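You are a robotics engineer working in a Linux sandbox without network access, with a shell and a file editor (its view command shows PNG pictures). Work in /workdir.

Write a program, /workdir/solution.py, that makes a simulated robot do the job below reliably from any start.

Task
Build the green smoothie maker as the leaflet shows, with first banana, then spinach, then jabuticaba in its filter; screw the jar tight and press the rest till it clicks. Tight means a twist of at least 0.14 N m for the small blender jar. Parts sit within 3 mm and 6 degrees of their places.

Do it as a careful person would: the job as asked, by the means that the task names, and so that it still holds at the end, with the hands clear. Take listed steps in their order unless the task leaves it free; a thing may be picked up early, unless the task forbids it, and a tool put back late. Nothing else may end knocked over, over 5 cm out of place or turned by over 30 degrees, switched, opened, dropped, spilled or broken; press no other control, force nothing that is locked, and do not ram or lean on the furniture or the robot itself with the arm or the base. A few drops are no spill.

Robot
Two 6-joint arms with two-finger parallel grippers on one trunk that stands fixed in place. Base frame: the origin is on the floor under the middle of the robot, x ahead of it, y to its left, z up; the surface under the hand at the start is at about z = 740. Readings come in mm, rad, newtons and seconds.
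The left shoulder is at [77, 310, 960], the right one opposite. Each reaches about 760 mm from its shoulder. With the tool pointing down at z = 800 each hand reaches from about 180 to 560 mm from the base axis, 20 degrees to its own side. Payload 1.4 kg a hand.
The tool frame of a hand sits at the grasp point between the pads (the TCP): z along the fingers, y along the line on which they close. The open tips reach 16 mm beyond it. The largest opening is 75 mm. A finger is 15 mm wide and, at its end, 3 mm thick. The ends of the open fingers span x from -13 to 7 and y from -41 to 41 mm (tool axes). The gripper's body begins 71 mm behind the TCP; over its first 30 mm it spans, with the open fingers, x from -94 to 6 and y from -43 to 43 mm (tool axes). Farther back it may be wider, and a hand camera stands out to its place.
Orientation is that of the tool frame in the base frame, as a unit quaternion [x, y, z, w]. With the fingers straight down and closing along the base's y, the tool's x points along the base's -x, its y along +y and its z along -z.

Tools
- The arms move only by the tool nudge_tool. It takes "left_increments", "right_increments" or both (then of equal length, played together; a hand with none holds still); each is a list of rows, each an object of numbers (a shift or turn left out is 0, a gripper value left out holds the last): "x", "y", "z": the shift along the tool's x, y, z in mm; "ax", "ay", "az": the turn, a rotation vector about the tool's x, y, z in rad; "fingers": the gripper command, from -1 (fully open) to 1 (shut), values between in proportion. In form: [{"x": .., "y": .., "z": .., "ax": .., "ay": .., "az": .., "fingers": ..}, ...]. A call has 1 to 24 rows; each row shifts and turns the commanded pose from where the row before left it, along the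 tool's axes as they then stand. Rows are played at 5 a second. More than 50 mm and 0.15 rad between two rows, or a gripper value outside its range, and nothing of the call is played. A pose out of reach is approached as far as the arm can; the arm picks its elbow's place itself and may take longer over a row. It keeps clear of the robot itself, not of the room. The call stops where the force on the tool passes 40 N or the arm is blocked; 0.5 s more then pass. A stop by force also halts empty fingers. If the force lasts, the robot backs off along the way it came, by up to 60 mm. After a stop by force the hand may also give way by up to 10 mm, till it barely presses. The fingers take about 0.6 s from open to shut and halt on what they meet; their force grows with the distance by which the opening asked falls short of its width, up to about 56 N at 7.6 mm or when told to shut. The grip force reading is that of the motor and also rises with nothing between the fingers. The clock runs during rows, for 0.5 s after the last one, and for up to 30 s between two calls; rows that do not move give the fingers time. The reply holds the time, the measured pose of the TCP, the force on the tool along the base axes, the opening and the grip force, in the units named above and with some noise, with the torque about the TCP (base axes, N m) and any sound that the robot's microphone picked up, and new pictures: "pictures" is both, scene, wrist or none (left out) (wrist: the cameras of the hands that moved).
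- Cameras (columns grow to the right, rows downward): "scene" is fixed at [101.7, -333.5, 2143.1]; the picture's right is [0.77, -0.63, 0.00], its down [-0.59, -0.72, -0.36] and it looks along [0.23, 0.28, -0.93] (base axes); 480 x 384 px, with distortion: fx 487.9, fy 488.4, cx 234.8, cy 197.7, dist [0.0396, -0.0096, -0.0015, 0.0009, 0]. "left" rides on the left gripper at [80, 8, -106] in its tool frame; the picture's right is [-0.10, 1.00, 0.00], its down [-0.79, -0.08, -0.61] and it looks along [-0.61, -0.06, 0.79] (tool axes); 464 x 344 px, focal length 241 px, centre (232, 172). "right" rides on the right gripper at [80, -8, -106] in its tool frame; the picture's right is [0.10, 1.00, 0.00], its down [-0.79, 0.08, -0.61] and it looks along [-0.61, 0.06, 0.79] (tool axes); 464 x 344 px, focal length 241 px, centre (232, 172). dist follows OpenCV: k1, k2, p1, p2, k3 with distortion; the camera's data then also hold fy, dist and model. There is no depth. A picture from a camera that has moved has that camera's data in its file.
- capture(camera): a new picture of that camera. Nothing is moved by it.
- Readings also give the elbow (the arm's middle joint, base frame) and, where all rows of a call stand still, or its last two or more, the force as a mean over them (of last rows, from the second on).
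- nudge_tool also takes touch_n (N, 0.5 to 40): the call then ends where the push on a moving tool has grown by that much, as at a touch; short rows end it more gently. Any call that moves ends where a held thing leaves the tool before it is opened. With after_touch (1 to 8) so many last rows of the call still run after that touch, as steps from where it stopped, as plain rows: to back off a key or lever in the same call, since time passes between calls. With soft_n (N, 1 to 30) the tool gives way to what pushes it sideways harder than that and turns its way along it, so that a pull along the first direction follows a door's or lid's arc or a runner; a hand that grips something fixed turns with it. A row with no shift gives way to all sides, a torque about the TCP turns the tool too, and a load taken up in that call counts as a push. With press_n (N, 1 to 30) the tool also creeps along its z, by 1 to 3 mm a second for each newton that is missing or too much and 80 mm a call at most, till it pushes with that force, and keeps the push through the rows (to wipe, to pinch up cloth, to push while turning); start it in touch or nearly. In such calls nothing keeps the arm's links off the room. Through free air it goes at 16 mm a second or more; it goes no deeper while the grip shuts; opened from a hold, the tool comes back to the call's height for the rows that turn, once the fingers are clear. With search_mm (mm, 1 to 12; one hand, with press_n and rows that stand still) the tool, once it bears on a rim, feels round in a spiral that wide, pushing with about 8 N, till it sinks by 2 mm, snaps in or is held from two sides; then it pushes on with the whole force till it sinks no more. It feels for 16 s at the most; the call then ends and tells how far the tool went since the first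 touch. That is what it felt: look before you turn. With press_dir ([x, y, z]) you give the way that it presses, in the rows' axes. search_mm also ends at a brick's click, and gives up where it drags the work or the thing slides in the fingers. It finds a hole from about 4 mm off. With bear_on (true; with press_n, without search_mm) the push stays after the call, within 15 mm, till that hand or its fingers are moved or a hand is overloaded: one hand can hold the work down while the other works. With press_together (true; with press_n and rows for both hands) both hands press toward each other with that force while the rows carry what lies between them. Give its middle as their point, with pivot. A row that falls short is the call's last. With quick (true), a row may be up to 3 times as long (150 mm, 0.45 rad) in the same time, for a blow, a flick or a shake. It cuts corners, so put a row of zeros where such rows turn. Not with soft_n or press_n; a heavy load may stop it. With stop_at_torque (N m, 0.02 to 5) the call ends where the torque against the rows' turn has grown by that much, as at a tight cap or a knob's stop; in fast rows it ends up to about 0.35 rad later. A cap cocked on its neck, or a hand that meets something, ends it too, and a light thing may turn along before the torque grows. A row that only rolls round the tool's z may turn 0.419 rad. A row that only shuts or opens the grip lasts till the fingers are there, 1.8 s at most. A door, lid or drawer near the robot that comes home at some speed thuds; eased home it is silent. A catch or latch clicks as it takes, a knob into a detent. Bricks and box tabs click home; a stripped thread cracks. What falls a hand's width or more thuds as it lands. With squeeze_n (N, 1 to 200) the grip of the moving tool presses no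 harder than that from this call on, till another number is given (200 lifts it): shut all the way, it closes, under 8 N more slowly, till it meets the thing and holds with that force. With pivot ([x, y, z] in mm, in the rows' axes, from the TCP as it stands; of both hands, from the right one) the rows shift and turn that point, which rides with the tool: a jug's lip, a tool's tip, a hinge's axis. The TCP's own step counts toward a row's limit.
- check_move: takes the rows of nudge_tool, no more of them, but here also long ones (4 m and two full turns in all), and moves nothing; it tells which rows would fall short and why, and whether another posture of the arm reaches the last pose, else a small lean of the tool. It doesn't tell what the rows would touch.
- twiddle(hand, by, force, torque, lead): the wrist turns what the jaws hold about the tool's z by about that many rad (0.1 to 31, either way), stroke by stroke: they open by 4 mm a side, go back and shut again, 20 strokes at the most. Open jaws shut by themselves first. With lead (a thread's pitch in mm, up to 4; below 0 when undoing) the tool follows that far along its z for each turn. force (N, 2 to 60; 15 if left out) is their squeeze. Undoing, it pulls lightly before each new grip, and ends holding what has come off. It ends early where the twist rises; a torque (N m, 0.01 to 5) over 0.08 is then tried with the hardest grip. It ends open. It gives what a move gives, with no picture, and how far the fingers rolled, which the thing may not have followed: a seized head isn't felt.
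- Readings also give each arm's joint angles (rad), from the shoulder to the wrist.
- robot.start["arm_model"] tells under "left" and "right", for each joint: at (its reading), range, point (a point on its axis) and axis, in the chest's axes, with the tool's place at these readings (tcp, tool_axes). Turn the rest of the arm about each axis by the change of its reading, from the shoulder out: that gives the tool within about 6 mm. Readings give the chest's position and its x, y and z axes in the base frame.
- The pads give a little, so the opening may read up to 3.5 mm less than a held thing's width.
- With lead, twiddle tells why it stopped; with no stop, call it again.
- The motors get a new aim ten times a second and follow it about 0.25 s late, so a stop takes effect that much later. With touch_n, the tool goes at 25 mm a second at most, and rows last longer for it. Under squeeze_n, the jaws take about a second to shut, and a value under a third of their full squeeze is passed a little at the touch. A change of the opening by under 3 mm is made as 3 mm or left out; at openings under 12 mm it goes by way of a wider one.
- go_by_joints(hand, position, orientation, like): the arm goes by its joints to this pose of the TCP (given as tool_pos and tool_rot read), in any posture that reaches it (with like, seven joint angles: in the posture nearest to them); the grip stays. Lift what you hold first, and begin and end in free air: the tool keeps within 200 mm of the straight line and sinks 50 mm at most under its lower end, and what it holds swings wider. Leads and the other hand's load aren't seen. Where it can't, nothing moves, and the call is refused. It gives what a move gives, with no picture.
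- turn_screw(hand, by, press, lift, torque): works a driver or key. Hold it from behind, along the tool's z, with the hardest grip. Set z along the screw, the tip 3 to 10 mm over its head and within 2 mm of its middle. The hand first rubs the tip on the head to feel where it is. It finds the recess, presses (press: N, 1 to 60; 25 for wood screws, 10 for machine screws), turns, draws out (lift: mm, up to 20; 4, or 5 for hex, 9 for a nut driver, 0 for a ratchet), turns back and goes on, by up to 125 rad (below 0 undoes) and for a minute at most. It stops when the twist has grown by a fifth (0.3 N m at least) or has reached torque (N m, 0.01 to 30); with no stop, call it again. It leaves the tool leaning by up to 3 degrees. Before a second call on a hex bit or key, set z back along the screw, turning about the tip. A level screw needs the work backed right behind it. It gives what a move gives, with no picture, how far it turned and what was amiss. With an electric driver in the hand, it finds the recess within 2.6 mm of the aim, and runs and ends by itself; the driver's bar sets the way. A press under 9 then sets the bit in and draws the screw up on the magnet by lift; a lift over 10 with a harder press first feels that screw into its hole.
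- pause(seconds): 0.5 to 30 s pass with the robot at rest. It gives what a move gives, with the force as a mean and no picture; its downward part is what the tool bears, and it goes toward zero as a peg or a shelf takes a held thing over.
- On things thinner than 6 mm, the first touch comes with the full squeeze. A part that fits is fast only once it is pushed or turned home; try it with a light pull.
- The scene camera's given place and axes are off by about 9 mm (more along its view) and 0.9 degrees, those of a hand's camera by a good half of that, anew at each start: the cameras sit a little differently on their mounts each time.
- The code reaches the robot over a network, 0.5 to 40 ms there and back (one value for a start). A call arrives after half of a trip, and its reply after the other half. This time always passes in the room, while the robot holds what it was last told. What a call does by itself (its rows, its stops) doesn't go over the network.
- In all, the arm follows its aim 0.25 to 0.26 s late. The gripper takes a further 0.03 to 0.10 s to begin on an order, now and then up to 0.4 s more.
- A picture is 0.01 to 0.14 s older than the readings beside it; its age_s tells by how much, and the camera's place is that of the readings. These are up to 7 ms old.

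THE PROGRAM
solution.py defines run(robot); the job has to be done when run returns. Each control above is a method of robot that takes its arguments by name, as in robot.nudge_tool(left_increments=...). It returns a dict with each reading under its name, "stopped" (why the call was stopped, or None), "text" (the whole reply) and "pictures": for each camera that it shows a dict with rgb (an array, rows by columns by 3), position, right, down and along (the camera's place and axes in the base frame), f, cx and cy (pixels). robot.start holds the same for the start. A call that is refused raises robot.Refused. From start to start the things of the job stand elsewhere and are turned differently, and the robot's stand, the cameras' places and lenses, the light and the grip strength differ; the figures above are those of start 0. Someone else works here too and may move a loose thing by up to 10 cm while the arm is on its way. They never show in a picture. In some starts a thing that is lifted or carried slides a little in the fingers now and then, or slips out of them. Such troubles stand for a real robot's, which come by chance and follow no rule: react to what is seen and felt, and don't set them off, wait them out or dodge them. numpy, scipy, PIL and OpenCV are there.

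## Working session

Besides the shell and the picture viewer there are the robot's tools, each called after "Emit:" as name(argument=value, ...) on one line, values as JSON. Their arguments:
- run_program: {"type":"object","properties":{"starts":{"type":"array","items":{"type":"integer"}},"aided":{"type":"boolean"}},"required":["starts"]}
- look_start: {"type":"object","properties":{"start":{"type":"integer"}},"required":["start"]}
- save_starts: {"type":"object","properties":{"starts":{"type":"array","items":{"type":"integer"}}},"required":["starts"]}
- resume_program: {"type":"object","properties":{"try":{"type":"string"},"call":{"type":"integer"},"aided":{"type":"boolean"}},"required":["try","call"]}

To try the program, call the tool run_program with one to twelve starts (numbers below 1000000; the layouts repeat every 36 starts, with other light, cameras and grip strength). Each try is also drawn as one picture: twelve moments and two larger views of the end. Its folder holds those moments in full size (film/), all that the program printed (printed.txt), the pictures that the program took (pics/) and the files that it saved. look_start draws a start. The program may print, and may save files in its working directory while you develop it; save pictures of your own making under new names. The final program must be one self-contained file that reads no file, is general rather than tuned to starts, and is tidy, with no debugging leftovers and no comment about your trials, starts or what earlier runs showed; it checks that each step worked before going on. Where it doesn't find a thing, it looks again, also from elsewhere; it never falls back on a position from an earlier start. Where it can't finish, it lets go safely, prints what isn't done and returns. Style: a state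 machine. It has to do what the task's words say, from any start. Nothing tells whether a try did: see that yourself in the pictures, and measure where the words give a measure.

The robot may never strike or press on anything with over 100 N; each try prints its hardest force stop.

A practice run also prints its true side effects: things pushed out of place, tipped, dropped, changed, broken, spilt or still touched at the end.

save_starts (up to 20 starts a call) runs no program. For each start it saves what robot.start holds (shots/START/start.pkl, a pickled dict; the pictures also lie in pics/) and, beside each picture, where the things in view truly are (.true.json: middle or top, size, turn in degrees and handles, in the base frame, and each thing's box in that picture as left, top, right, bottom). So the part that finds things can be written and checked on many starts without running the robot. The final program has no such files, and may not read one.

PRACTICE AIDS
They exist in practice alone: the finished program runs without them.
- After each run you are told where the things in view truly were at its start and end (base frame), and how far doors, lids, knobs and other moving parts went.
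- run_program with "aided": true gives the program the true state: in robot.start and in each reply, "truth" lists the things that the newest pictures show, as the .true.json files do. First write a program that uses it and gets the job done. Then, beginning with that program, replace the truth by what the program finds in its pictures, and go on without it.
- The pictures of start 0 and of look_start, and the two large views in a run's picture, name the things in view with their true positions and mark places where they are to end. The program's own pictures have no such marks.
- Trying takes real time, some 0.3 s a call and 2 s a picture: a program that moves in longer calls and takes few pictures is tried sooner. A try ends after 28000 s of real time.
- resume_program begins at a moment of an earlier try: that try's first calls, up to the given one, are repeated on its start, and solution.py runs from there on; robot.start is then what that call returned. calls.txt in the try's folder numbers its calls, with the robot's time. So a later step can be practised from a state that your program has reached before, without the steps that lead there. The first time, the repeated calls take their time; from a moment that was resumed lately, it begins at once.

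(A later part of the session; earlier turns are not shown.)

```bash
cd /workdir && cat src/e_arm.py
```

```text
# ---------------------------------------------------------------- moving an arm

STILL = [{}, {}]
OPEN = 75.0
SHOULDER_RADIUS = 62.0
CAMERA_TILT = 37.7                      # degrees between a hand camera's axis and the fingers
TIP = np.array([2.0, 0.0, 12.0])        # the middle of the fingertips, in the tool's frame
CORNER = np.array([7.0, 0.0, 15.2])     # their lowest corner when the tool leans

# Balls (tool x, y, z and radius) that fill the camera with its stalk, the gripper's body and the wrist.
HAND = np.array([(80, 0, -106, 22), (40, 0, -115, 14), (-44, 0, -125, 42), (-44, 0, -175, 42), (-44, 0, -225, 42)]
                + [(x, y, -84, 16) for x in (-8, -44, -80) for y in (-38, 0, 38)], float)
# The same for a finger, with y counted from its gripping face.
FINGER_BALLS = ((2, 1.5, 11, 4), (-2, 3, -5, 7), (-10, 4, -25, 12), (-25, 6, -50, 18))


class Trouble(Exception):
    """Something did not go as it should."""


def fingers_for(opening):
    return float(np.clip(1 - 2 * opening / OPEN, -1, 1))


def between(start, goal, share):
    return displaced(start, share * change_between(start, goal))


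def fingertips_at(point, yaw, pitch, aside=0.0, ahead=0.0, flare=0.0):
    """The tool pose with the fingertips as low as the point, and so far to its left and ahead of it.

    The flare (rad) suits the fingers to a wall beside the point that widens upward.
    """
    axes = turn(-np.sign(aside) * flare * heading(yaw)) @ leaning(yaw, pitch)
    point = point + aside * heading(yaw + np.pi / 2) + ahead * heading(yaw)
    return pose_of(axes, point - axes @ TIP * (1, 1, 0) - axes @ CORNER * UP)


def rows_along(poses, times):
    """Rows for nudge_tool that ease along the poses, which take these times (in rows) to reach."""
    count = int(times[-1] + 2.5)
    speeds = np.minimum(np.minimum(np.arange(count) + 1, count - np.arange(count)), 3)
    marks = np.interp(np.cumsum(speeds) / speeds.sum() * times[-1], times, np.arange(len(poses))) * (1 - 1e-9)
    stops = poses[:1] + [between(poses[int(mark)], poses[int(mark) + 1], mark % 1) for mark in marks]
    steps = [change_between(np.eye(4), inverse(start) @ goal) for start, goal in zip(stops, stops[1:])]
    return [dict(zip(("x", "y", "z", "ax", "ay", "az"), step.tolist())) for step in steps]


class Arm(Limb):
    """An arm that is sent to true poses, and exerts forces by bending its soft joints."""
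    STICTION = np.array([3, 8, 5, 5, 6, 4]) / 1000                         # rad by which a joint trails its aim
    STIFFNESS = np.array([80, 80, 80, 12, 12, 12]) * 1000.0                # N mm per rad
    FLEX = np.array([0.1, 0.065, 0.16, 0, 0, 0])                           # share by which the links give as well

    def __init__(self, robot, side, slot):
        super().__init__(side, robot.start, slot)
        self.robot, self.belief, self.picture = robot, None, None
        self.lag, self.effort = np.zeros(6), np.zeros(3)

    def nudge(self, rows, **options):
        for first in range(0, len(rows), 24):
            reply = self.robot.nudge_tool(**{self.side + "_increments": rows[first:first + 24]}, **options)
            for limb in self.belief.limbs:
                before = limb.angles
                limb.read(reply)
                self.belief.note_move(limb, limb.angles - before)
            for sound in re.findall("click|snap|pop", reply.get("heard", "")):
                self.belief.unsnapped = sound == "pop"
            stopped = reply["stopped"] or next((reply[key] for key in reply if "out of reach" in key), None)
            if stopped:
                self.note_aim(self.motors, np.zeros(3))
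                raise Trouble(f"the {self.side} arm fell short: {stopped}")

    def angles_for(self, goal, near=None):
        """The joint readings at which the tool truly stands at the goal, and by how much it misses that."""
        near = self.angles if near is None else near
        link = shifted(goal, -self.shift) @ inverse(self.tool)
        angles, miss = self.chain.solve(link, near + self.error(near), self.error(near))
        return angles - self.error(angles - self.error(near)), miss

    def reaches(self, goal, elbow=0.75):
        """Whether the goal is in reach, with the elbow bent by at least so much."""
        angles, miss = self.angles_for(goal)
        return miss < 0.5 and angles[2] > elbow and (np.abs(angles[:, None] - self.chain.limits) > 0.06).all()

    def toward(self, point, aside=0.0):
        """The yaw at which this arm faces the point, or a place so far to the left of it."""
        way = point - self.chain.points[0]
        return bearing(way) + aside / np.linalg.norm(way[:2])

    def lead(self, angles, force):
        """How far the motors' aim has to lead these joint angles for the tool to exert this force."""
        pose, points, axes = self.chain.forward(angles)
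        return np.cross(axes, pose[:3, 3] - points) @ force / self.STIFFNESS

    @property
    def aim(self):
        return self.angles + self.lag + self.lead(self.angles, self.effort)

    def note_aim(self, aim, effort):
        self.lag, self.effort = aim - self.angles - self.lead(self.angles, effort), effort

    def rows_for(self, aims, pace):
        """The rows that lead the motors' aim along these joint angles, by at most pace mm a row."""
        poses = [self.chain.forward(angles)[0] for angles in aims]
        steps = np.array([change_between(*pair) for pair in zip(poses, poses[1:])])
        lengths = np.c_[np.linalg.norm(steps[:, :3], axis=1), 300 * np.linalg.norm(steps[:, 3:], axis=1),
                        280 * np.abs(np.diff(aims, axis=0))]
        return rows_along(poses, np.r_[0, np.cumsum(lengths.max(1) + 1e-3)] / pace)

    def follow(self, way, pace, opening=None):
        """Moves the joints through these readings."""
        lag, aims = self.lag, [self.aim]
        for angles, ahead in zip([self.angles, *way], way):
            lag = np.clip(lag + 4 * (ahead - angles), -self.STICTION, self.STICTION)
            aims += [at + lag + self.lead(at, self.effort) for at in (angles, ahead)]
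        rows = self.rows_for(aims, pace)
        if opening is not None:
            rows[0]["fingers"] = fingers_for(opening)
        self.nudge(rows + STILL)
        if np.abs(aims[-1] - aims[0]).max() > 0.12 and pace > 6:
            self.come_to_rest()
        self.note_aim(aims[-1], self.effort)
        self.lag = np.clip(self.lag, -self.STICTION, self.STICTION)

    def come_to_rest(self):
        for _ in range(5):
            before = self.angles
            self.nudge([{}])
            if np.abs(self.angles - before).max() < 0.01:
                break

    def way_through(self, goals):
        """The joint readings that lead the tool through these true poses, or None if they leave its reach."""
        way = [self.angles]
        for start, goal in zip((self.pose, *goals), goals):
            count = int(np.linalg.norm(change_between(start, goal) * np.repeat([1, 200], 3)) / 25) + 1
            for share in np.arange(1, count + 1) / count:
                angles, miss = self.angles_for(between(start, goal, share), way[-1])
                if miss > 10:
                    return None
                way.append(angles)
        return way[1:]

    def go(self, *goals, pace=35, opening=None):
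        way = self.way_through(goals)
        if way is None:
            raise Trouble(f"the {self.side} arm cannot reach {goals[-1][:3, 3].round()}")
        self.follow(way, pace, opening)

    def swing_wrist(self, point, shift):
        """Shifts a point that rides with the tool by so much, as seen from above, by the wrist's two bends alone."""
        _, points, axes = self.chain.forward(self.angles + self.error(self.angles))
        slopes = np.cross(axes, point - self.shift - points)[3:5, :2]
        turns = np.linalg.solve(slopes.T, shift)
        turns *= np.abs(turns) * np.linalg.norm(slopes, axis=1) > 0.4
        self.follow([self.angles + np.r_[0, 0, 0, np.clip(turns, -0.025, 0.025), 0]], pace=4)

    def settle(self, point, goal, slack=0.7):
        """Brings a point that rides with the tool onto a goal a little below it.

        The big joints stick and slip by millimetres, so the wrist makes up for a small miss sideways.
        """
        local = carry(inverse(self.pose), point)
        for attempt in range(11):
            point = carry(self.pose, local)
            miss = goal - point
            aside = np.linalg.norm(miss[:2])
            if (aside > 4 or miss[2] > 2.5) and attempt < 5:
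                self.go(shifted(self.pose, miss + 3 * UP), pace=4)
            elif aside > slack and attempt < 8:
                self.swing_wrist(point, miss[:2])
            elif miss[2] < -1.3:
                self.go(shifted(self.pose, max(miss[2], -4) * UP), pace=3)
            else:
                break

    def settle_at(self, pose, slack=0.7):
        """Brings the fingertips to where they are at this pose."""
        self.settle(carry(self.pose, TIP), carry(pose, TIP), slack)

    def push(self, newtons, toward=None, along=(), pace=8):
        """Pushes down, or toward a point, till further notice. Meanwhile it may strain along some poses."""
        angles, aims = self.angles, [self.aim]
        for pose in along or [self.pose]:
            angles = self.angles_for(pose, angles)[0]
            force = newtons * (-UP if toward is None else unit(toward - pose[:3, 3]))
            aims.append(angles + self.lead(angles, force))
        self.nudge(self.rows_for(aims, pace) + STILL)
        self.note_aim(aims[-1], force)

    def press(self, newtons):
        """Presses straight down for a moment, from a light touch."""
        aims = np.linspace(self.aim, self.angles + self.lead(self.angles, -newtons * UP) * (1 + self.FLEX), 7)
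        pace = 1.4 * newtons
        self.nudge(self.rows_for(aims, pace) + 2 * STILL + self.rows_for(aims[::-1], pace) + STILL)
        self.note_aim(aims[0], self.effort)

    def twist_about(self, point):
        """The anticlockwise torque (N m) on the tool about the vertical through the point."""
        return (self.torque + np.cross(self.pose[:3, 3] - point, self.force) / 1000)[2]

    def set_fingers(self, opening, **options):
        self.nudge([{"fingers": fingers_for(opening)}] + STILL, **options)

    def look(self):
        """A view: this arm as it stands for a new picture. It shares all later corrections of the arm's errors."""
        self.picture = Picture(self.robot.capture(camera=self.side)["pictures"][self.side])
        for limb in self.belief.limbs:
            self.picture.cover_gripper(inverse(self.camera) @ limb.pose, limb.opening, PALM if limb is self else BODY)
        return copy(self)

    def clearance(self, pose, but=None):
        """How far the hand, with what it holds, would stay from the table, the shoulder and the other parts."""
        half = self.opening / 2
        balls = np.vstack([HAND, [(x, sign * (half + y), z, radius) for x, y, z, radius in FINGER_BALLS for sign in (1, -1)]])
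        for part in self.belief.parts.values():
            if part.carrier is self:
                balls = np.vstack([balls, np.pad(carry(part.local, part.shape.rims[::8]), ((0, 0), (0, 1)))])
        points, radii = carry(pose, balls[:, :3]), balls[:, 3]
        gaps = np.minimum(points[:, 2] - np.where(radii > 12, BOARD_Z, TABLE_Z - 5),
                          np.linalg.norm(points - self.chain.points[1], axis=1) - SHOULDER_RADIUS)
        for part in self.belief.parts.values():
            if part.found and part is not but and part.carrier is not self:
                foot = part.foot
                for radius, top in part.shape.bulk:
                    beyond = np.c_[np.linalg.norm(points[:, :2] - foot[:2], axis=1) - radius, points[:, 2] - foot[2] - top]
                    gaps = np.minimum(gaps, np.linalg.norm(np.maximum(beyond, 0), axis=1) + np.minimum(beyond.max(1), 0))
        return (gaps - radii).min()

    def leaned(self, pose, pivot, elbow=0.75):
        """The pose, with the fingers swung up about the pivot as far as it takes to bring it within reach."""
        poses = (turned_about(pivot, -np.radians(lean) * pose[:3, 1]) @ pose for lean in range(45))
        return next((p for p in poses if self.reaches(p, elbow)), pose)

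    def drawn_in(self, pose):
        """The pose, or the nearest one to it toward the shoulder that is in easy reach."""
        back = -heading(self.toward(pose[:3, 3]))
        return next((p for p in (shifted(pose, back * step) for step in range(0, 200, 15)) if self.reaches(p)), pose)

    def rise(self, height):
        """Lifts the fingertips straight up to this height."""
        tip = carry(self.pose, CORNER)
        lifts = np.linspace(0, max(height - tip[2], 0), 4)[1:, None] * UP
        self.go(*(self.leaned(shifted(self.pose, lift), tip + lift, 0.62) for lift in lifts), pace=10)

    def travel(self, goal, pace=35, opening=None):
        """Goes to a pose in free air by a way that is in reach and keeps clear of everything known."""
        start, ways = self.pose, []
        ends = [(self.clearance(pose), pose[:3, 3]) for pose in (start, goal)]
        for lift in (None, 0, 40, 90, 150, 220):
            height = max(start[2, 3], goal[2, 3]) + (lift or 0)
            vias = [] if lift is None else [self.drawn_in(shifted(p, UP * (height - p[2, 3]))) for p in (start, goal)]
            stops = [start, *vias, goal]
            if self.way_through(stops[1:]):
                poses = [between(a, b, share) for a, b in zip(stops, stops[1:]) for share in np.linspace(0, 1, 13)]
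                wanted = [min(40, *(gap + 0.4 * np.linalg.norm(p[:3, 3] - at) for gap, at in ends)) for p in poses]
                ways.append((max(want - self.clearance(p) for want, p in zip(wanted, poses)), stops[1:]))
                if ways[-1][0] < 3:
                    break
        lack, stops = min(ways, key=lambda way: way[0], default=(np.inf, None))
        if lack > 25:
            raise Trouble(f"the {self.side} arm has no free way to {goal[:3, 3].round()}")
        self.go(*stops, pace=pace, opening=opening)

    def vantage(self, target, distance, slant, swing=0.0, below=19):
        """A free pose in reach from which the camera has the target so many degrees below its axis.

        The slant is that of the line of sight, in degrees from straight down. The swing (rad) turns
        that line toward the robot's middle.
        """
        yaw = self.toward(target) + (swing if self.side == "right" else -swing)
        for turned, farther, flatter in product((0, 0.5, -0.5), (0, 40, -30), (0, -8, 8, -16, 16, -24, 24, -32, -40)):
            axes = leaning(yaw + turned, slant + flatter + below - CAMERA_TILT)
            eye = target - (distance + farther) * leaning(yaw + turned, slant + flatter)[:, 2]
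            pose = pose_of(axes, eye - axes @ self.mount[:3, 3])
            if self.reaches(pose) and self.clearance(pose) > 25:
                return pose
        return None
```

```bash
cd /workdir && sed -n 300,340p src/f_job.py; cat src/d_belief.py
```

```text
        arm.set_fingers(0, squeeze_n=step.squeeze)
        if not self.gripping():
            raise Trouble(f"the fingers closed to {arm.opening:.0f} mm on the {step.name}")
        upright = pose_of(turn(part.yaw * UP), carry(part.pose, step.low * UP) - step.low * UP)
        deviations = np.r_[1.5, 2 if part.shape.rubber else 0.7, 1.5, np.radians([0.7 if step.flare else 2, 3, 2])]
        self.belief.put(part, shifted(inverse(goal) @ upright, miss), deviations, arm)
        self.sank = False
        if step.weight:
            arm.push(-step.weight)

    def grasp(self):
        arm, part = self.worker, self.part
        self.plan_grip()
        clear = part.shape.height - self.step.low + 10
        arm.travel(self.over(clear + 20), pace=25)
        seen = self.belief.sight(arm.look(), part)
        arm.go(self.over(clear), pace=10)
        if not (self.belief.sight(arm.look(), part) or seen):
            return self.again(State.SEEK, f"the {part.name} is not where it was")
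        arm.go(self.over(3), pace=6)
        self.belief.sight(arm.look(), part)
        self.origin = part.foot, self.yaw
        self.take()
        arm.rise(part.foot[2] + self.step.low + 35)
        self.belief.sight(arm.look(), part)
        return State.CARRY

    # ------------------------------------------------------------ setting in

    def holding(self, foot, yaw, elbow=0.75):
        """The tool pose that holds the part upright with its foot at this point, or as nearly as the arm reaches."""
        part = self.part
        axes = turn(yaw * UP) @ part.axes.T
        return self.worker.leaned(pose_of(axes, foot - axes @ part.local[:3, 3]), foot + part.shape.pivot * UP, elbow)

    @property
    def yaw_at_base(self):
        return self.worker.toward(self.base.foot, self.aside) + self.swing

    def held_at(self, height):
        elbow = 0.75 if height > self.step.mouth + 12 or self.step.name in BALLS else 0.62


# ---------------------------------------------------------------- where things are

LIMB_ERRORS = 27
ERRORS = LIMB_ERRORS * len(SIDES) + 6 * len(SHAPES)
SIZE_ERROR = 0.15
EDGE_ERROR = 0.0015     # rad
PALE_SHARES = {"glass": (0.24, 0.32), "white": (0.28, 0.45), "metal": (0.33, 0.5)}


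def spread(flat, up=None, tilt=0.0):
    """Standard deviations of a pose: sideways, upward, and of its tilt in degrees."""
    return np.r_[flat, flat, flat if up is None else up, np.radians([tilt, tilt, tilt])]


class Part:
    """A part, placed in the frame of what carries it: the room (None), the base or a hand."""

    def __init__(self, name, slot):
        self.name, self.shape, self.slot = name, SHAPES[name], slot
        self.carrier, self.local = None, None
        # The shares of its edges that have to fit where it is expected, and anywhere else.
        self.least_share, self.clear_share = PALE_SHARES.get(self.shape.colour, (0.36, 0.52))
        self.pale = self.shape.colour in PALE_SHARES

    @property
    def found(self):
        return self.local is not None

    @property
    def frame(self):
        return self.carrier.pose if self.carrier else np.eye(4)

    @property
    def pose(self):
        return self.frame @ self.local

    @property
    def foot(self):
        return self.pose[:3, 3]

    @property
    def yaw(self):
        """The bearing of its x axis, on which the jar has its handle."""
        return bearing(self.pose[:3, 0])

    @yaw.setter
    def yaw(self, yaw):
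        self.local = self.local @ pose_of(turn((yaw - self.yaw) * UP))

    @property
    def axes(self):
        """Ahead, left and up along its own axis, in its carrier's frame."""
        up = self.local[:3, 2]
        ahead = unit(np.cross((0, 1, 0), up))
        return np.c_[ahead, np.cross(up, ahead), up]

    @property
    def held(self):
        return isinstance(self.carrier, Limb)

    @property
    def size_error(self):
        """The outline of glass is vague, and rubber gives in a grip."""
        if self.shape.rubber and self.held:
            return 2.0
        return 1.0 if self.shape.colour == "glass" else SIZE_ERROR

    def motion(self):
        """The twist that each of the estimate's errors gives this part."""
        motion = self.carrier.motion() if self.carrier else np.zeros((6, ERRORS))
        motion[:, self.slot] = twist_at(self.foot, self.frame[:3, :3])
        return motion

    def correct(self, change):
        if self.found:
            self.local = displaced(self.local, change)


class Limb:
    """An arm's readings and their errors: each joint's offset, slope and play, the tool's seat and the arm's shift."""
    OFFSET = np.radians([1, 1, 1, 3.5, 3.5, 3.5])
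    SLOPE = np.full(6, 0.01)
    PLAY = np.radians([0.05, 0.04, 0.04, 0.08, 0.06, 0.06])
    BACKLASH = np.array([0.0019, 0, 0, 0, 0, 0])
    TIP_ERROR = 4.0

    def __init__(self, side, start, slot):
        self.side, self.slot = side, slot
        self.chain = Chain(start["arm_model"][side], np.array(start["chest position"]))
        self.errors = np.zeros(LIMB_ERRORS)
        self.offset, self.slope, self.play, self.seat, self.shift = np.split(self.errors, [6, 12, 18, 24])
        self.angles = self.chain.home
        self.read(start)
        self.mount = inverse(self.reading) @ Picture(start["pictures"][side]).given_pose

    def read(self, reply):
        self.reading = pose_of(Rotation.from_quat(reply[self.side + "_tool_rot"]).as_matrix(),
                               reply[self.side + "_tool_pos"])
        self.motors = np.array(reply[self.side + "_joint angles"])[Chain.JOINTS]
        self.angles = np.clip(self.angles, self.motors - self.BACKLASH, self.motors + self.BACKLASH)
        self.opening = reply[self.side + "_grip_width"]
        self.force = np.array(reply[self.side + "_ft_force"])
        self.torque = np.array(reply[self.side + "_wrist_torque"])

    def error(self, angles):
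        return self.offset + self.play + self.slope * (angles - self.chain.home)

    @property
    def tool(self):
        """The true tool in the frame of the chain's last link."""
        return inverse(self.chain.forward(self.motors)[0]) @ self.reading @ displaced(np.eye(4), self.seat)

    @property
    def pose(self):
        return shifted(self.chain.forward(self.angles + self.error(self.angles))[0] @ self.tool, self.shift)

    @property
    def camera(self):
        return self.pose @ self.mount

    def motion(self):
        pose, points, axes = self.chain.forward(self.angles + self.error(self.angles))
        joints = np.c_[np.cross(points + self.shift, axes), axes].T
        motion = np.zeros((6, ERRORS))
        motion[:, self.slot] = np.c_[joints, joints * (self.angles - self.chain.home), joints,
                                     twist_at(pose[:3, 3] + self.shift, pose[:3, :3]), np.eye(6, 3)]
        return motion

    def correct(self, change):
        self.errors += change

    def first_doubt(self):
        """The errors are large, but together they leave the tool's position about right."""
        tip = np.linalg.solve(twist_at(self.pose[:3, 3]), self.motion()[:, self.slot])[:3] / self.TIP_ERROR
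        deviations = np.r_[self.OFFSET, self.SLOPE, self.PLAY, spread(1.2, tilt=0.3), 30, 30, 30]
        return np.linalg.inv(np.diag(deviations ** -2.0) + tip.T @ tip)


def visible_edges(shape, pose, others=()):
    """The edges that the other shapes do not hide, with the shape at this pose before the camera."""
    points, across, outward = shape.edges(inverse(pose)[:3, 3])
    points, across = carry(pose, points), across @ pose[:3, :3].T
    free = points[:, 2] > 40
    for other, place in [*others, (shape, pose)]:
        free &= ~hidden_by(other.skin, place, points)
        if other.colour == shape.colour:
            outward &= ~hidden_by(other.own, place, 2 * (points + 1.5 * across))
    return points[free], across[free], outward[free] & (shape.colour in HUES)


@dataclass
class Sighting:
    """A part fitted to a picture: the change to its pose before the camera, and the share of its edges that fit."""
    change: np.ndarray
    information: np.ndarray
    share: float = 0.0


class Belief:
    """The parts' poses and the arms' errors, with their joint uncertainty (a Kalman filter)."""

    def __init__(self, limbs):
        self.limbs = limbs
        first = LIMB_ERRORS * len(limbs)
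        self.parts = {name: Part(name, slice(first + 6 * i, first + 6 * i + 6)) for i, name in enumerate(SHAPES)}
        self.doubt = block_diag(*(limb.first_doubt() for limb in limbs), np.zeros((ERRORS - first, ERRORS - first)))
        self.unsnapped = False      # a catch has yet to click, or was heard to pop open again

    def put(self, part, pose, deviations, carrier=None):
        """Starts the part's estimate anew, at a pose in its carrier's frame."""
        part.carrier, part.local = carrier, pose
        self.doubt[part.slot], self.doubt[:, part.slot] = 0, 0
        self.loosen(part, deviations)

    def loosen(self, part, deviations):
        """Allows for the part having shifted along its axes, and tipped about its foot or about the fingers."""
        up = part.local[:3, 2]
        twist = twist_at(-up * (part.local[:3, 3] @ up) * part.held, part.axes)
        self.doubt[part.slot, part.slot] += twist @ np.diag(np.square(deviations)) @ twist.T

    def note_move(self, limb, turned):
        """A joint's play is taken up anew whenever it turns."""
        kept = np.exp(-np.abs(turned) / 0.01)
        offset, play = (np.arange(6) + limb.slot.start + k for k in (0, 12))
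        limb.play *= kept
        self.doubt[play] *= kept[:, None]
        self.doubt[:, play] *= kept
        self.doubt[play, play] += (1 - kept ** 2) * limb.PLAY ** 2
        self.doubt[offset, offset] += (0.003 * turned) ** 2

    def before(self, view, part):
        """The part's pose before the camera, how it depends on the errors, and the doubt about it."""
        camera = view.camera
        pose = inverse(camera) @ part.pose
        slopes = np.linalg.solve(twist_at(part.foot, camera[:3, :3]), part.motion() - view.motion())
        lever = pose[:3, 2] * part.shape.height / 2
        middle, noise = pose[:3, 3] + lever, np.diag(spread(0.2, tilt=0.5) ** 2)
        size_error = np.hypot(part.size_error, EDGE_ERROR * np.linalg.norm(middle))
        noise[:3, :3] += np.outer(middle, middle) * (size_error / part.shape.radius) ** 2
        doubt = slopes @ self.doubt @ slopes.T + twist_at(lever) @ noise @ twist_at(lever).T
        return pose, slopes, doubt

    def neighbours(self, view, part):
        """The shapes and poses, before the camera, of the parts that lie about the same way."""
        to_camera = inverse(view.camera)
        way = unit(carry(to_camera @ part.pose, part.shape.height / 2 * UP))
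        others = [(other.shape, to_camera @ other.pose) for other in self.parts.values() if other.found and other is not part]
        return [(shape, pose) for shape, pose in others
                if np.linalg.norm(np.cross(carry(pose, shape.height / 2 * UP), way)) < 170]

    def shown_share(self, view, part):
        """How much of the part's outline the picture should show."""
        pose = inverse(view.camera) @ part.pose
        if pose[2, 3] < 0 or np.linalg.norm(pose[:3, 3]) > 600:
            return 0.0
        points = visible_edges(part.shape, pose, self.neighbours(view, part))[0]
        return view.picture.shows(view.picture.project(points)).sum() / max(len(visible_edges(part.shape, pose)[0]), 1)

    def rough_fit(self, picture, shape, pose, doubt, others):
        """The change, among those that the doubt allows, that lays the most edges on the picture's."""
        points, across, outward = (a[::2] for a in visible_edges(shape, pose, others))
        if len(points) < 8:
            return np.zeros(6), 0.0
        normals = picture.normals(points, across)
        root = np.linalg.cholesky(doubt)
        moves = picture.slopes(points, normals, pose[:3, 3]) @ root
        sizes, ways = np.linalg.eigh(moves.T @ moves / len(points))
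        counts, pitch = np.full(6, ERRORS), 1.3
        while np.prod(2.0 * counts + 1) > 20000:
            counts, pitch = (3.2 * np.sqrt(np.abs(sizes)) / pitch + 0.3).astype(int), pitch * 1.1
        grid = np.stack(np.meshgrid(*[np.arange(-n, n + 1) * 3.2 / (n + 0.5) for n in counts]), -1).reshape(-1, 6)
        grid = grid[(grid ** 2).sum(1) < 3.6 ** 2]
        changes = (grid @ (root @ ways).T).astype(np.float32)
        levers = np.cross(np.eye(3)[:, None], points - pose[:3, 3]).astype(np.float32)
        moved = points.astype(np.float32) + changes[:, None, :3] + np.tensordot(changes[:, 3:], levers, 1)
        scores = picture.match(picture.project(moved), normals, outward, shape.colour)
        best = (scores - 0.004 * (grid ** 2).sum(1)).argmax()
        return changes[best].astype(float), scores[best]

    def fit(self, view, part, beside=1000.0):
        """Fits the part to the picture, near where it is believed to be and at most about so far beside that."""
        pose, _, doubt = self.before(view, part)
        picture, others, prior, ray = view.picture, self.neighbours(view, part), np.linalg.inv(doubt), unit(pose[:3, 3])
        narrowed = np.linalg.inv(prior + np.pad(np.eye(3) - np.outer(ray, ray), (0, 3)) * (3 / beside) ** 2)
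        change, score = self.rough_fit(picture, part.shape, pose, narrowed, others)
        share, information = 0.0, np.zeros((6, 6))
        for reach in (4, 3, 3, 2, 2, 1.5) if score > 0.1 else ():
            place = displaced(pose, change)
            points, across, outward = visible_edges(part.shape, place, others)
            seen = picture.shows(picture.project(points))
            if seen.sum() < 20:
                return Sighting(change, information)
            points, across, outward = points[seen], across[seen], outward[seen]
            normals = picture.normals(points, across)
            offsets, clear = picture.nearest_edges(picture.project(points), normals, outward, part.shape.colour, reach)
            worth = np.where(outward, 1, 0.4)
            weights = worth * clear / (1 + (offsets / (0.25 * reach + 0.3)) ** 2) ** 2
            slopes = picture.slopes(points, normals, place[:3, 3])
            information = 2 * slopes.T * weights @ slopes
            change = change + np.linalg.solve(information + prior, 2 * slopes.T * weights @ offsets - prior @ change)
            share = weights.sum() / worth.sum()
        return Sighting(change, information, share)

    def accept(self, view, part, sighting):
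        """Corrects all estimates by a sighting."""
        pose, slopes, doubt = self.before(view, part)
        gain = self.doubt @ slopes.T @ np.linalg.inv(doubt)
        goal, miss = displaced(pose, slopes @ gain @ sighting.change), sighting.change
        for _ in range(3):
            for thing in [*self.limbs, *self.parts.values()]:
                thing.correct(gain[thing.slot] @ miss)
            miss = change_between(inverse(view.camera) @ part.pose, goal)
        self.doubt -= gain @ (doubt - np.linalg.inv(np.linalg.inv(doubt) + sighting.information)) @ gain.T
        self.doubt = (self.doubt + self.doubt.T) / 2

    def sight(self, view, part, leeway=3.0):
        """Tells whether the part is seen, and then corrects the estimates. It may have moved by about the leeway."""
        if not part.found or self.shown_share(view, part) < 0.2:
            return False
        sighting, doubt = self.fit(view, part), self.doubt.copy()
        if leeway:
            self.loosen(part, spread(leeway, tilt=leeway if part.carrier else 0.3))
            farther = self.fit(view, part)
            if farther.share > max(sighting.share + 0.1, part.clear_share):
                sighting = farther
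            else:
                self.doubt = doubt
        if sighting.share > part.least_share:
            self.accept(view, part, sighting)
        return sighting.share > part.least_share

    def likely_places(self, view, shape):
        """The few places on the table at which the picture looks most like the shape."""
        picture, to_camera, finds = view.picture, inverse(view.camera), []
        shifts = np.array([(x, y, 0) for x, y in product(np.arange(-24, 25, 2), repeat=2)])
        for x, y in product(range(200, 760, 50), range(-550, 560, 50)):
            pose = to_camera @ pose_of(position=(x, y, shape.rests_at))
            if np.linalg.norm(pose[:3, 3]) < 560 and picture.shows(picture.project(carry(pose, shape.height / 2 * UP))):
                points, across, outward = (a[::2] for a in visible_edges(shape, pose))
                if len(points) > 8:
                    spots = picture.project(points + (shifts @ pose[:3, :3].T)[:, None])
                    scores = picture.match(spots, picture.normals(points, across), outward, shape.colour)
                    finds.append((scores.max(), shifts[scores.argmax()] + (x, y, shape.rests_at)))
        return [place for score, place in sorted(finds, key=lambda find: -find[0])[:4] if score > 0.15]

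    def evidence(self, view, part):
        """How much the picture speaks for the part lying about where it was put; below 0 it speaks against."""
        if self.shown_share(view, part) < 0.45:
            return 0.0
        sighting = self.fit(view, part, beside=15)
        pose = displaced(inverse(view.camera) @ part.pose, sighting.change)
        points, across, _ = visible_edges(part.shape, pose, self.neighbours(view, part))
        tinted = view.picture.tinted(points - 2.5 * across, part.shape.colour) if sighting.share else 0
        return sighting.share * min(1, tinted / 0.4) - part.least_share

    def search(self, views, part, height_doubt):
        """Seeks the part all over the table. Tells whether it was found; if not, its estimate stays."""
        before, finds = (part.carrier, part.local, self.doubt.copy()), []
        others = [other for other in self.parts.values() if other.found and not other.carrier and other is not part]
        for place in [place for view in views for place in self.likely_places(view, part.shape)]:
            if (all(np.linalg.norm((other.foot - place)[:2]) > 0.7 * (other.shape.radius + part.shape.radius) for other in others)
                    and all(np.linalg.norm(tried - place) > 8 for _, tried in finds)):
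                self.put(part, pose_of(position=place), spread(100, height_doubt, 0.3))
                finds.append(([self.evidence(view, part) for view in views], place))
        votes, place = max(finds, key=lambda find: sum(find[0]), default=([], None))
        if sum(votes) < part.clear_share - part.least_share:
            part.carrier, part.local, self.doubt = before
            return False
        self.put(part, pose_of(position=place), spread(100, height_doubt, 0.3))
        for vote, view in sorted(zip(votes, views), key=lambda pair: -pair[0]):
            if vote > 0:
                self.accept(view, part, self.fit(view, part, beside=15))
        return True

    def find_bearing(self, views, part, rods, near=0.0, within=np.pi):
        """The bearing at which the pictures show these rods on the part."""
        bearings = near + np.arange(-within, within, 0.03)
        scores, shifts = np.zeros(len(bearings)), np.array(list(product((-1, 0, 1), repeat=2)))[:, None]
        for view in views:
            picture, pose = view.picture, inverse(view.camera) @ pose_of(position=part.foot)
            others = self.neighbours(view, part) + [(part.shape, pose)]
            for (i, angle), (shape, place) in product(enumerate(bearings), rods):
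                points, across, outward = visible_edges(shape, pose @ pose_of(turn(angle * UP)) @ place, others)
                if len(points) > 8:
                    spots, normals = picture.project(points) + shifts, picture.normals(points, across)
                    scores[i] += picture.match(spots, normals, outward, shape.colour).max()
        return bearings[np.convolve(scores, (1, 2, 1), "same").argmax()]
```

```bash
cd /workdir && cat dev1.py; cat rep.sh errs.sh; ls; ls runs 2>/dev/null | tail -20
```

```text
# ================================================================ development harness
import pickle, base64, zlib, time, io, traceback
np.set_printoptions(precision=1, suppress=True, linewidth=200)
NAMES={'green motor base':'base','jar pad':'pad','impeller plate':'impeller','gasket':'gasket','filter tube':'filter','banana chunk':'banana','frozen spinach ball':'spinach','frozen jabuticaba':'jabuticaba','drive clutch':'clutch','jar collar':'collar','small blender jar':'jar','black jar lid':'lid','filler cap':'cap'}
GOES=[]; TRUTH={}; CALLS=[]; OUT=[]; LOOKS=[]; MARKS={}; DEV={}
def print(*a,**k):
    OUT.append(' '.join(str(x) for x in a).replace('  ',' ').replace('[ ','['))
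def note(s):
    OUT[-1]+=' '+s.replace('  ',' ').replace('[ ','[')
def true_foot(n):
    t=TRUTH[n]; p=np.array(t['centre'],float)-UP*(SHAPES[n].height/2 if n!='base' else -39); a=np.radians(t['yaw'])
    if n=='base': p+=4*heading(a+np.pi/2)
    if n=='jar': p-=19*heading(a)
    return p
class Spy:
    def __init__(s,robot):
        s.r=robot; s.start=robot.start; s.Refused=robot.Refused; s.n=0; s.t=0; s.note(robot.start)
    def note(s,o):
        s.t=o.get('t',s.t)
        for t in o.get('truth') or []:
            if t['name'] in NAMES:
                n=NAMES[t['name']]; old=true_foot(n) if n in TRUTH else None; TRUTH[n]=dict(t,call=s.n); job=DEV.get('job')
                if old is not None and job and not isinstance(job.parts[n].carrier,Limb) and job.parts[n].carrier is None and np.linalg.norm(true_foot(n)-old)>5:
                    print('!! TRUTH moved',n,old,'->',true_foot(n),'tilt',t['tilt'],'yaw',t['yaw'])
    def __getattr__(s,name):
        f=getattr(s.r,name)
        def call(**kw):
            o=f(**kw); s.n+=1; s.note(o); CALLS.append((s.n,name,kw,{k:v for k,v in o.items() if k not in ('pictures','truth','text')}))
            if name=='capture': s.last=o['pictures'][kw['camera']]
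            else:
                extra=[l for l in o['text'].split('\n') if l.strip() and not l.startswith(('left_','right_','t:','chest','left joints','right joints','stops so far','taken'))]
                opts={k:v for k,v in kw.items() if 'increments' not in k}
                if o['stopped'] or opts or extra:
                    side='left' if 'left_increments' in kw else 'right'
                    print('   #%d t%.0f'%(s.n,o['t']),side[0],opts or '','f',np.array(o[side+'_ft_force']),'w',o[side+'_grip_width'],'gf',o[side+'_gripper_force'],'|',' '.join(extra)[:300])
            return o
        return call
class Packer(pickle.Pickler):
    def persistent_id(s,o):
        if isinstance(o,Spy): return ('robot',)
        if isinstance(o,State): return ('state',o.name)
        if isinstance(o,Step): return ('step',o.name)
        if isinstance(o,Shape): return ('shape',next(n for n,v in SHAPES.items() if v is o))
        if isinstance(o,type) and globals().get(o.__name__) is o and o.__name__ in ('Job','Arm','Belief','Part','Chain'): return ('class',o.__name__)
    def reducer_override(s,o):
        if type(o).__name__ in ('Job','Arm','Belief','Part','Chain'): return (object.__new__,(type(o),),{k:(None if k=='picture' else v) for k,v in o.__dict__.items()})
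        return NotImplemented
def pack(job):
    f=io.BytesIO(); Packer(f).dump(job); return zlib.compress(f.getvalue())
def unpack(data,robot=None):
    u=pickle.Unpickler(io.BytesIO(zlib.decompress(data)))
    class U(pickle.Unpickler):
        def persistent_load(s,p): return {'robot':lambda:robot,'state':lambda:State[p[1]],'step':lambda:next(x for x in STEPS if x.name==p[1]),'shape':lambda:SHAPES[p[1]],'class':lambda:globals()[p[1]]}[p[0]]()
    job=U(io.BytesIO(zlib.decompress(data))).load()
    for a in job.arms: a.offset,a.slope,a.play,a.seat,a.shift=np.split(a.errors,[6,12,18,24])
    return job
def wrap(cls,name):
    def deco(g):
        f=getattr(cls,name); setattr(cls,name,lambda *a,**k: g(f,*a,**k))
    return deco
def tell(job,n):
    p=job.parts[n]; t=TRUTH.get(n)
    if not p.found: return
    rel=p.carrier is not None and np.linalg.norm((p.foot-job.base.foot)[:2])<40; h=p.shape.height/2
    c=carry(p.pose,h*UP); c=(carry(inverse(job.base.pose),c) if rel else c)-h*UP
    s='   %s est %s tilt %.1f'%(n,c,tilt_of(p.pose))
    if t and 'base' in TRUTH:
        tf=true_foot(n)-true_foot('base')*rel; s+=' | err %s true tilt %d yaw %d%s'%(c-tf,t['tilt'],t['yaw'],'' if t['call']>=job.robot.n-1 else ' (old)')
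    print(s)
def instrument():
    @wrap(Arm,'look')
    def _(f,arm):
        v=f(arm); r=arm.robot; print('  look%d #%d %s:'%(len(LOOKS),r.n,arm.side[0]))
        LOOKS.append(dict(call=r.n,side=arm.side,pic=r.last,job=pack(DEV['job']),truth=dict(TRUTH))); return v
    @wrap(Arm,'go')
    def _(f,arm,*goals,**k):
        rec=dict(side=arm.side,state=DEV['job'].state.name,step=DEV['job'].todo[0].name if DEV['job'].todo else '',call=arm.robot.n,q0=arm.angles,m0=arm.motors,lag0=arm.lag,p0=arm.pose,goal=goals[-1],qg=arm.angles_for(goals[-1])[0],effort=arm.effort,pace=k.get('pace',35))
        f(arm,*goals,**k); rec.update(q1=arm.angles,m1=arm.motors,lag1=arm.lag,p1=arm.pose,call1=arm.robot.n); GOES.append(rec)
    @wrap(Belief,'fit')
    def _(f,B,view,part,**k):
        s=f(B,view,part,**k); DEV.setdefault('fits',[]).append(s); return s
    @wrap(Belief,'sight')
    def _(f,B,view,part,leeway=3.):
        DEV['fits']=[]; before=inverse(view.camera)@part.pose if part.found else None; ok=f(B,view,part,leeway); F=DEV['fits']
        if F:
            d=np.linalg.norm((inverse(view.camera)@part.pose)[:3,3]-before[:3,3])
            note('%s%s %.2f%s%s'%('' if ok else '-',part.name[:4],F[0].share,'/%.2f'%F[1].share if len(F)>1 and F[1].share>F[0].share+.05 else '','(%.0f)'%d if d>1.5 else ''))
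        return ok
    @wrap(Belief,'search')
    def _(f,B,views,part,h):
        ok=f(B,views,part,h)
        if ok or len(views)>1 or part.found:
            e=part.foot-true_foot(part.name) if ok and part.name in TRUTH else None
            print('   search',part.name,len(views),ok,*(('err',e,'WRONG' if np.linalg.norm(e[:2])>35 else '') if e is not None else ()))
        return ok
    @wrap(Job,'watch')
    def _(f,job,**k):
        ok=f(job,**k); tell(job,job.step.name); return ok
    @wrap(Job,'plan_grip')
    def _(f,job):
        f(job); print('   grip swing %.2f pitch %d aside %.0f place swing %.2f'%(job.yaw-job.worker.toward(job.part.foot,job.aside),job.pitch,job.aside,job.swing)); tell(job,job.step.name)
    @wrap(Belief,'find_bearing')
    def _(f,B,views,part,rods,near=0.,within=np.pi):
        b=f(B,views,part,rods,near,within); print('   bearing',part.name,'near',round(np.degrees(near)),'->',round(np.degrees(wrapped(b))),'true',TRUTH.get(part.name,{}).get('yaw',0)-90*(part.name=='base')); return b
    @wrap(Arm,'twist_about')
    def _(f,arm,p):
        t=f(arm,p); note('tw%.2f'%t); return t
    @wrap(Picture,'darkening')
    def _(f,*a):
        t=f(*a); note('dark%.2f'%t); return t
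    @wrap(Arm,'settle')
    def _(f,arm,point,goal,slack=.7):
        local=carry(inverse(arm.pose),point); n=arm.robot.n; R=turn(-arm.toward(goal)*UP); f(arm,point,goal,slack); print('   settle',R@(point-goal),'->',R@(carry(arm.pose,local)-goal),arm.robot.n-n)
    @wrap(Job,'stroke')
    def _(f,job,angle,bits=1):
        t=f(job,angle,bits); job.observer.look() if globals().get('PEEK') else None; j,c=TRUTH.get('jar'),TRUTH.get('collar')
        print('   stroke %.0f pitch %d rim %.1f screwed %.0f handle %.0f twist %.2f'%(np.degrees(angle),job.pitch,job.rim,np.degrees(job.screwed),np.degrees(job.part.yaw),t),*(('true: jar',j['yaw'],'tilt',j['tilt'],j['foot_top_z'][0]-832,'coll',c['yaw'],c['foot_top_z'][0]-832,'base',TRUTH['base']['yaw']) if j and c else ())); return t
    def state(f,job):
        r=job.robot; name='%s %s'%(job.state.name,job.todo[0].name if job.todo else '')
        print('== %s #%d t%.0f try%d'%(name,r.n,r.t,job.tries)); MARKS[r.n,name]=dict(call=r.n,job=pack(job),truth=dict(TRUTH))
        if name.strip()==globals().get('STOP_AT') or r.t>globals().get('STOP_T',1e9): return State.END
        s=f(job)
        if job.state is State.SURVEY:
            print('   '+' '.join('%s %s'%(n[:4],(p.foot-true_foot(n)).round().astype(int) if p.found and n in TRUTH else p.foot.round() if p.found else 'MISSING') for n,p in job.parts.items()))
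        if job.state is State.GRASP and s is State.CARRY: print('   in hand',job.part.local[:3,3],'axis',job.part.local[:3,2]*57.3); tell(job,job.step.name)
        return s
    for st in State:
        if st is not State.END: wrap(Job,st.name.lower())(state)
PEEK=True
def view_of(job,l):
    arm=next(a for a in job.arms if a.side==l['side']); v=copy(arm); v.picture=p=Picture(l['pic'])
    for limb in job.arms: p.cover_gripper(inverse(arm.camera)@limb.pose,limb.opening,PALM if limb is arm else BODY)
    return v
def run(robot):
    r=Spy(robot); t0=time.perf_counter(); instrument()
    if 'SAVED' in globals():
        m=pickle.loads(base64.b64decode(SAVED)); TRUTH.update({**m['truth'],**TRUTH}); r.n=m['call']; job=unpack(m['job'],r)
        for a in job.arms: a.read(r.start)
    else: job=Job(r)
    DEV['job']=job
    try:
        if 'experiment' in globals(): experiment(job)
        else: job.run()
    except Exception: print(traceback.format_exc())
    finally:
        print('END t%.0f calls %d looks %d real %.0f cpu %.0f'%(r.t,r.n,len(LOOKS),time.perf_counter()-t0,time.process_time()))
        if 'base' in TRUTH:
            for n,t in TRUTH.items(): print('  final',n,true_foot(n)-true_foot('base')*(n!='base'),'tilt',t['tilt'],'yaw',t['yaw'],'@',t['call'])
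        if not globals().get('DRY'):
            pickle.dump(GOES,open('goes.pkl','wb')); pickle.dump(LOOKS,open('looks.pkl','wb')); pickle.dump(CALLS,open('calls.pkl','wb')); pickle.dump(MARKS,open('marks.pkl','wb')); open('log.txt','w').write('\n'.join(OUT)+'\n')
#!/bin/bash
# rep.sh RUN : troubles of each start
for d in runs/$1_*; do echo "### $d $(grep '^END' $d/log.txt)"; grep -n -v "^ \|^==\|^END" $d/log.txt | cut -c1-${2:-190} | head -${3:-14}; done
#!/bin/bash
# errs.sh RUN : estimate errors at the last watches of INSERT
for p in ${2:-clutch pad collar impeller gasket jar filter banana spinach jabuticaba lid cap}; do echo -n "$p: "; for d in runs/$1_*; do awk -v p=$p '/^== /{on=($2=="INSERT" && $3==p)} on && $1==p && $2=="est"{match($0,/err \[[^]]*\]/); if(!n++) printf "%s ", substr($0,RSTART+4,RLENGTH-4)}' $d/log.txt; done; echo; done
V.pkl
V2.pkl
W.pkl
W2.pkl
__pycache__
ba.py
ba2.py
build.sh
cal.pkl
cams.pkl
cams2.pkl
cmd.pkl
core.py
crop.py
dbg.py
dev0.py
dev1.py
devlib.py
errs.sh
finger.pkl
lib0.py
mk.py
mock.py
mont.py
old
pics
plot.py
rep.sh
replay.py
runs
saved.py
shots
show.py
show2.py
show3.py
solution.py
src
start0
stop.py
t1.py
t2.py
t3.py
t4.py
t_body.py
t_cmd.py
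t_cmd2.py
t_cmd3.py
t_coll.py
t_fric.py
t_fruit.py
t_go.py
t_pop.py
t_rel.py
t_rel2.py
t_trim.py
u1.py
u10.py
u11.py
u12.py
u13.py
u14.py
u15.py
u16.py
u17.py
u2.py
u20.py
u21.py
u22.py
u23.py
u24.py
u25.py
u26.py
u27.py
u28.py
u3.py
u30.py
u4.py
u5.py
u6.py
u7.py
u8.py
u9.py
up.py
v
v.png
x1.py
x2.py
x3.py
x4.py
x_cap.py
x_fric.py
x_fruit.py
x_lid.py
x_trim.py
039_start0
040_start0
040_start1
040_start2
040_start3
040_start4
040_start5
040_start6
040_start7
041_start1
041_start2
042_start1
042_start2
042_start7
043_start10
043_start11
043_start12
043_start13
043_start14
043_start15
```

```bash
cd /workdir && sed -n 462,545p runs/043_start12/log.txt | cut -c1-220
```

```text
 look208 #713 l: base 0.61 coll 0.63 jar 0.41 -filt 0.00 -jabu 0.03
 look209 #714 r: -jar 0.18 -filt 0.00 -jabu 0.01/0.35
  jabuticaba est [-0.  0. 170.] tilt 0.8 | err [5.  -1.7 -10.6] true tilt 19 yaw -35
 look210 #715 l: base 0.62 coll 0.63 jar 0.42 -filt 0.00 -jabu 0.12
 look211 #716 r: -jar 0.18 -filt 0.00 -jabu 0.28/0.35
  jabuticaba est [0.  0. 170.] tilt 0.8 | err [5.  -1.7 -10.6] true tilt 19 yaw -35
 look212 #719 l: base 0.60 coll 0.55
 look213 #720 l: base 0.58 coll 0.57 -jar 0.23 -filt 0.00 jabu 0.01/0.62(12)
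 look214 #721 r: -jar 0.20 -filt 0.00 -jabu 0.21
  jabuticaba est [2.1 -5.6 179.9] tilt 1.5 | err [7.1 -7.2 -0.7] true tilt 19 yaw -35
check: the jabuticaba sits askew
== REGRIP jabuticaba #721 t1138 try1
 look215 #724 l: base 0.61 coll 0.62
 look216 #726 l: base 0.62 coll 0.70 jar 0.47 -filt 0.00 -jabu 0.00
 look217 #727 r: -jar 0.18 -filt 0.00 -jabu 0.01
  jabuticaba est [2.1 -5.6 179.9] tilt 1.5 | err [7.1 -3.2 -34.7] true tilt 23 yaw -35
  settle [1.3 0.7 20.1] -> [-2.6 -1.3 19.9] 11
  #740 t1172 r {'squeeze_n': 3.5} f [-7.7 -4.2 0.7] w 25.6 gf 6.0 | 
== CARRY jabuticaba #741 t1176 try1
 look218 #742 l: base 0.62 coll 0.70
 look219 #744 l: base 0.61 coll 0.70 jar 0.48 filt 0.30 -jabu 0.00
 look220 #745 r: -jar 0.22 -filt 0.00 -jabu 0.00
  jabuticaba est [0.3 -1.5 204. ] tilt 6.7 | err [7.3  0.8 -19.6] true tilt 26 yaw -36
 look221 #746 l: base 0.61 coll 0.70 jar 0.49 filt 0.30 jabu 0.00/0.86(21)
 look222 #747 r: -jar 0.20 -filt 0.00 jabu 0.62/0.67(8)
  jabuticaba est [-5.  -5.5 223.4] tilt 5.0 | err [2. -3.2 -0.3] true tilt 26 yaw -36
== INSERT jabuticaba #748 t1183 try1
 look223 #749 l: base 0.63 coll 0.68 jar 0.42 filt 0.30
 look224 #750 r: -jar 0.20 -filt 0.00 jabu 0.76
  jabuticaba est [0.2  0.1 171.7] tilt 0.3 | err [2.2 -3.5 0.1] true tilt 21 yaw -35
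 look225 #752 l: base 0.61 coll 0.68 jar 0.39 filt 0.32
 look226 #753 r: -jar 0.22 -filt 0.00 -jabu 0.25
  jabuticaba est [-0.  0.6 162.5] tilt 0.3 | err [3. -4. -0.1] true tilt 21 yaw -35
== RELEASE jabuticaba #753 t1187 try1
== CHECK jabuticaba #756 t1193 try1
 look227 #757 l: dark0.23
== ADVANCE jabuticaba #757 t1193 try1
== LOCATE lid #757 t1193 try0
 look228 #760 r: base 0.54(4) coll 0.55
 look229 #763 l: lid 0.64
== GRASP lid #763 t1201 try0
  grip swing 0.00 pitch 44 aside -0 place swing -0.00
  lid est [555.5 268.7 746.7] tilt 0.4 | err [-4.5 0.7 -0.8] true tilt 0 yaw -95
 look230 #766 l: -lid 0.33
 look231 #768 l: -lid 0.31
grasp: the lid is not where it was
== SEEK lid #768 t1207 try1
 look232 #771 l: base 0.68
  search lid 1 True err [-3.9 0.7 0.3] 
== LOCATE lid #771 t1211 try1
 look233 #772 r: base 0.63 coll 0.56
 look234 #775 l: lid 0.67
== GRASP lid #775 t1215 try1
  grip swing 0.00 pitch 44 aside -0 place swing -0.00
  lid est [555.7 268.7 748. ] tilt 0.2 | err [-4.3 0.7 0.5] true tilt 0 yaw -95
 look235 #778 l: -lid 0.35
 look236 #780 l: -lid 0.35
grasp: the lid is not where it was
== SEEK lid #780 t1222 try2
 look237 #783 l:
  search lid 1 True err [-3.2 0.9 0.9] 
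== LOCATE lid #783 t1226 try2
 look238 #784 r: base 0.62 coll 0.52
 look239 #787 l: base 0.73 lid 0.66
== GRASP lid #787 t1230 try2
  grip swing 0.00 pitch 44 aside -0 place swing -0.00
  lid est [556.2 269.2 747.5] tilt 0.2 | err [-3.8 1.2 -0. ] true tilt 0 yaw -95
 look240 #790 l: -lid 0.36
 look241 #792 l: -lid 0.31
grasp: the lid is not where it was
== SEEK lid #792 t1237 try3
 look242 #795 l: base 0.71
  search lid 1 True err [-3.7 1.  0.5] 
== LOCATE lid #795 t1240 try3
 look243 #796 r: base 0.67 coll 0.54
 look244 #799 l: lid 0.67
== GRASP lid #799 t1245 try3
  grip swing 0.00 pitch 44 aside -0 place swing -0.00
  lid est [556.4 268.8 747.7] tilt 0.2 | err [-3.6 0.8 0.2] true tilt 0 yaw -95
 look245 #802 l: lid 0.40(3)
 look246 #804 l: -lid 0.33
 look247 #806 l: lid 0.65
  settle [-0.8 1.3 3.1] -> [0.1 0.1 -0. ] 4
  #811 t1261 l {'squeeze_n': 50} f [-0.4 0.9 1.4] w 46.9 gf 52.1 | 
```

```bash
cd /workdir && grep -n "^==" runs/043_start10/log.txt | sed -n '45,75p' | tr '\n' ';' | cut -c1-1500; echo; awk '/^== INSERT lid/{c++} c==1' runs/043_start10/log.txt | head -40 | cut -c1-220
```

```text
260:== SCREW jar #320 t476 try0;283:== RECOVER jar #397 t633 try1;285:== SCREW jar #400 t637 try1;300:== TIGHTEN jar #433 t694 try1;314:== ADVANCE jar #503 t828 try1;315:== LOCATE filter #503 t828 try0;318:== GRASP filter #509 t838 try0;329:== CARRY filter #523 t858 try0;337:== INSERT filter #534 t881 try0;348:== RELEASE filter #542 t887 try0;349:== CHECK filter #545 t892 try0;353:== ADVANCE filter #547 t892 try0;354:== LOCATE banana #547 t892 try0;357:== GRASP banana #551 t899 try0;368:== CARRY banana #567 t927 try0;373:== INSERT banana #574 t941 try0;388:== RELEASE banana #593 t964 try0;390:== CHECK banana #595 t968 try0;392:== ADVANCE banana #596 t968 try0;393:== LOCATE spinach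 #596 t968 try0;396:== GRASP spinach #600 t977 try0;407:== CARRY spinach #611 t992 try0;412:== INSERT spinach #618 t1006 try0;431:== RELEASE spinach #650 t1056 try0;432:== CHECK spinach #653 t1061 try0;434:== ADVANCE spinach #654 t1061 try0;435:== LOCATE jabuticaba #654 t1061 try0;438:== GRASP jabuticaba #659 t1069 try0;449:== CARRY jabuticaba #671 t1086 try0;454:== INSERT jabuticaba #678 t1101 try0;465:== RELEASE jabuticaba #690 t1117 try0;

== INSERT lid #719 t1159 try0
 look217 #720 r: base 0.71 coll 0.57 -jar 0.23 -filt 0.00 lid 0.73
 look218 #721 l: jar 0.47 filt 0.48 lid 0.85
  lid est [1.9  0.2 190.5] tilt 0.2 | err [0.5 0.4 0. ] true tilt 0 yaw -108
  settle [1.5 1.2 3.5] -> [-0.6 0.3 7. ] 11
 look219 #733 r: base 0.64/0.71 coll 0.55 -jar 0.22 -filt 0.00 lid 0.75
 look220 #734 l: jar 0.54 filt 0.43 lid 0.86
  lid est [-0.5  0.5 193.8] tilt 1.6 | err [0.  0.7 -0.7] true tilt 2 yaw -108
  settle [-0.7 0.2 6.8] -> [-0.3 0.1 0.5] 5
 look221 #740 r: base 0.65/0.72 coll 0.56 jar 0.25 -filt 0.00 lid 0.81
 look222 #741 l: jar 0.44 filt 0.46 lid 0.85
  lid est [-0.3  0.1 187.3] tilt 2.3 | err [0.2 0.3 -0.2] true tilt 3 yaw -108
  settle [-0.3 -1.9 4.9] -> [-0.5 -0. -1.3] 3
 look223 #746 r: base 0.60/0.71 coll 0.58 -jar 0.24 -filt 0.00 lid 0.80
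 look224 #747 l: jar 0.43 filt 0.43 lid 0.84
  lid est [-0.6 -0.4 185.9] tilt 0.2 | err [0.9 0.8 0.4] true tilt 1 yaw -108
 look225 #750 r: base 0.71 coll 0.59 -jar 0.23 -filt 0.00 lid 0.75
 look226 #751 l: jar 0.41 filt 0.50 lid 0.80
  lid est [-0.8  0.2 174.1] tilt 0.3 | err [-0.2 -0.6 -0.4] true tilt 1 yaw -108
  #752 t1210 l f [-2.3 1.3 -0.1] w 46.2 gf 53.3 | heard: snap, pop
  #753 t1213 l f [-3.6 1.5 -0.8] w 46.2 gf 53.2 | stopped in row 10 (left hand): the arm was blocked; the commanded pose is now the measured one
insert: the left arm fell short: stopped in row 10 (left hand): the arm was blocked; the commanded pose is now the measured one
== RECOVER lid #753 t1213 try1
== CARRY lid #755 t1218 try1
 look227 #756 r: base 0.67 coll 0.56
 look228 #758 r: base 0.67 -coll 0.22 -jar 0.18 -filt 0.21 lid 0.28/0.77(3)
 look229 #759 l: jar 0.37 lid 0.82(2)
  lid est [-5.  4. 179.2] tilt 0.8 | err [1.5 1.2 -0.3] true tilt 1 yaw -109
```

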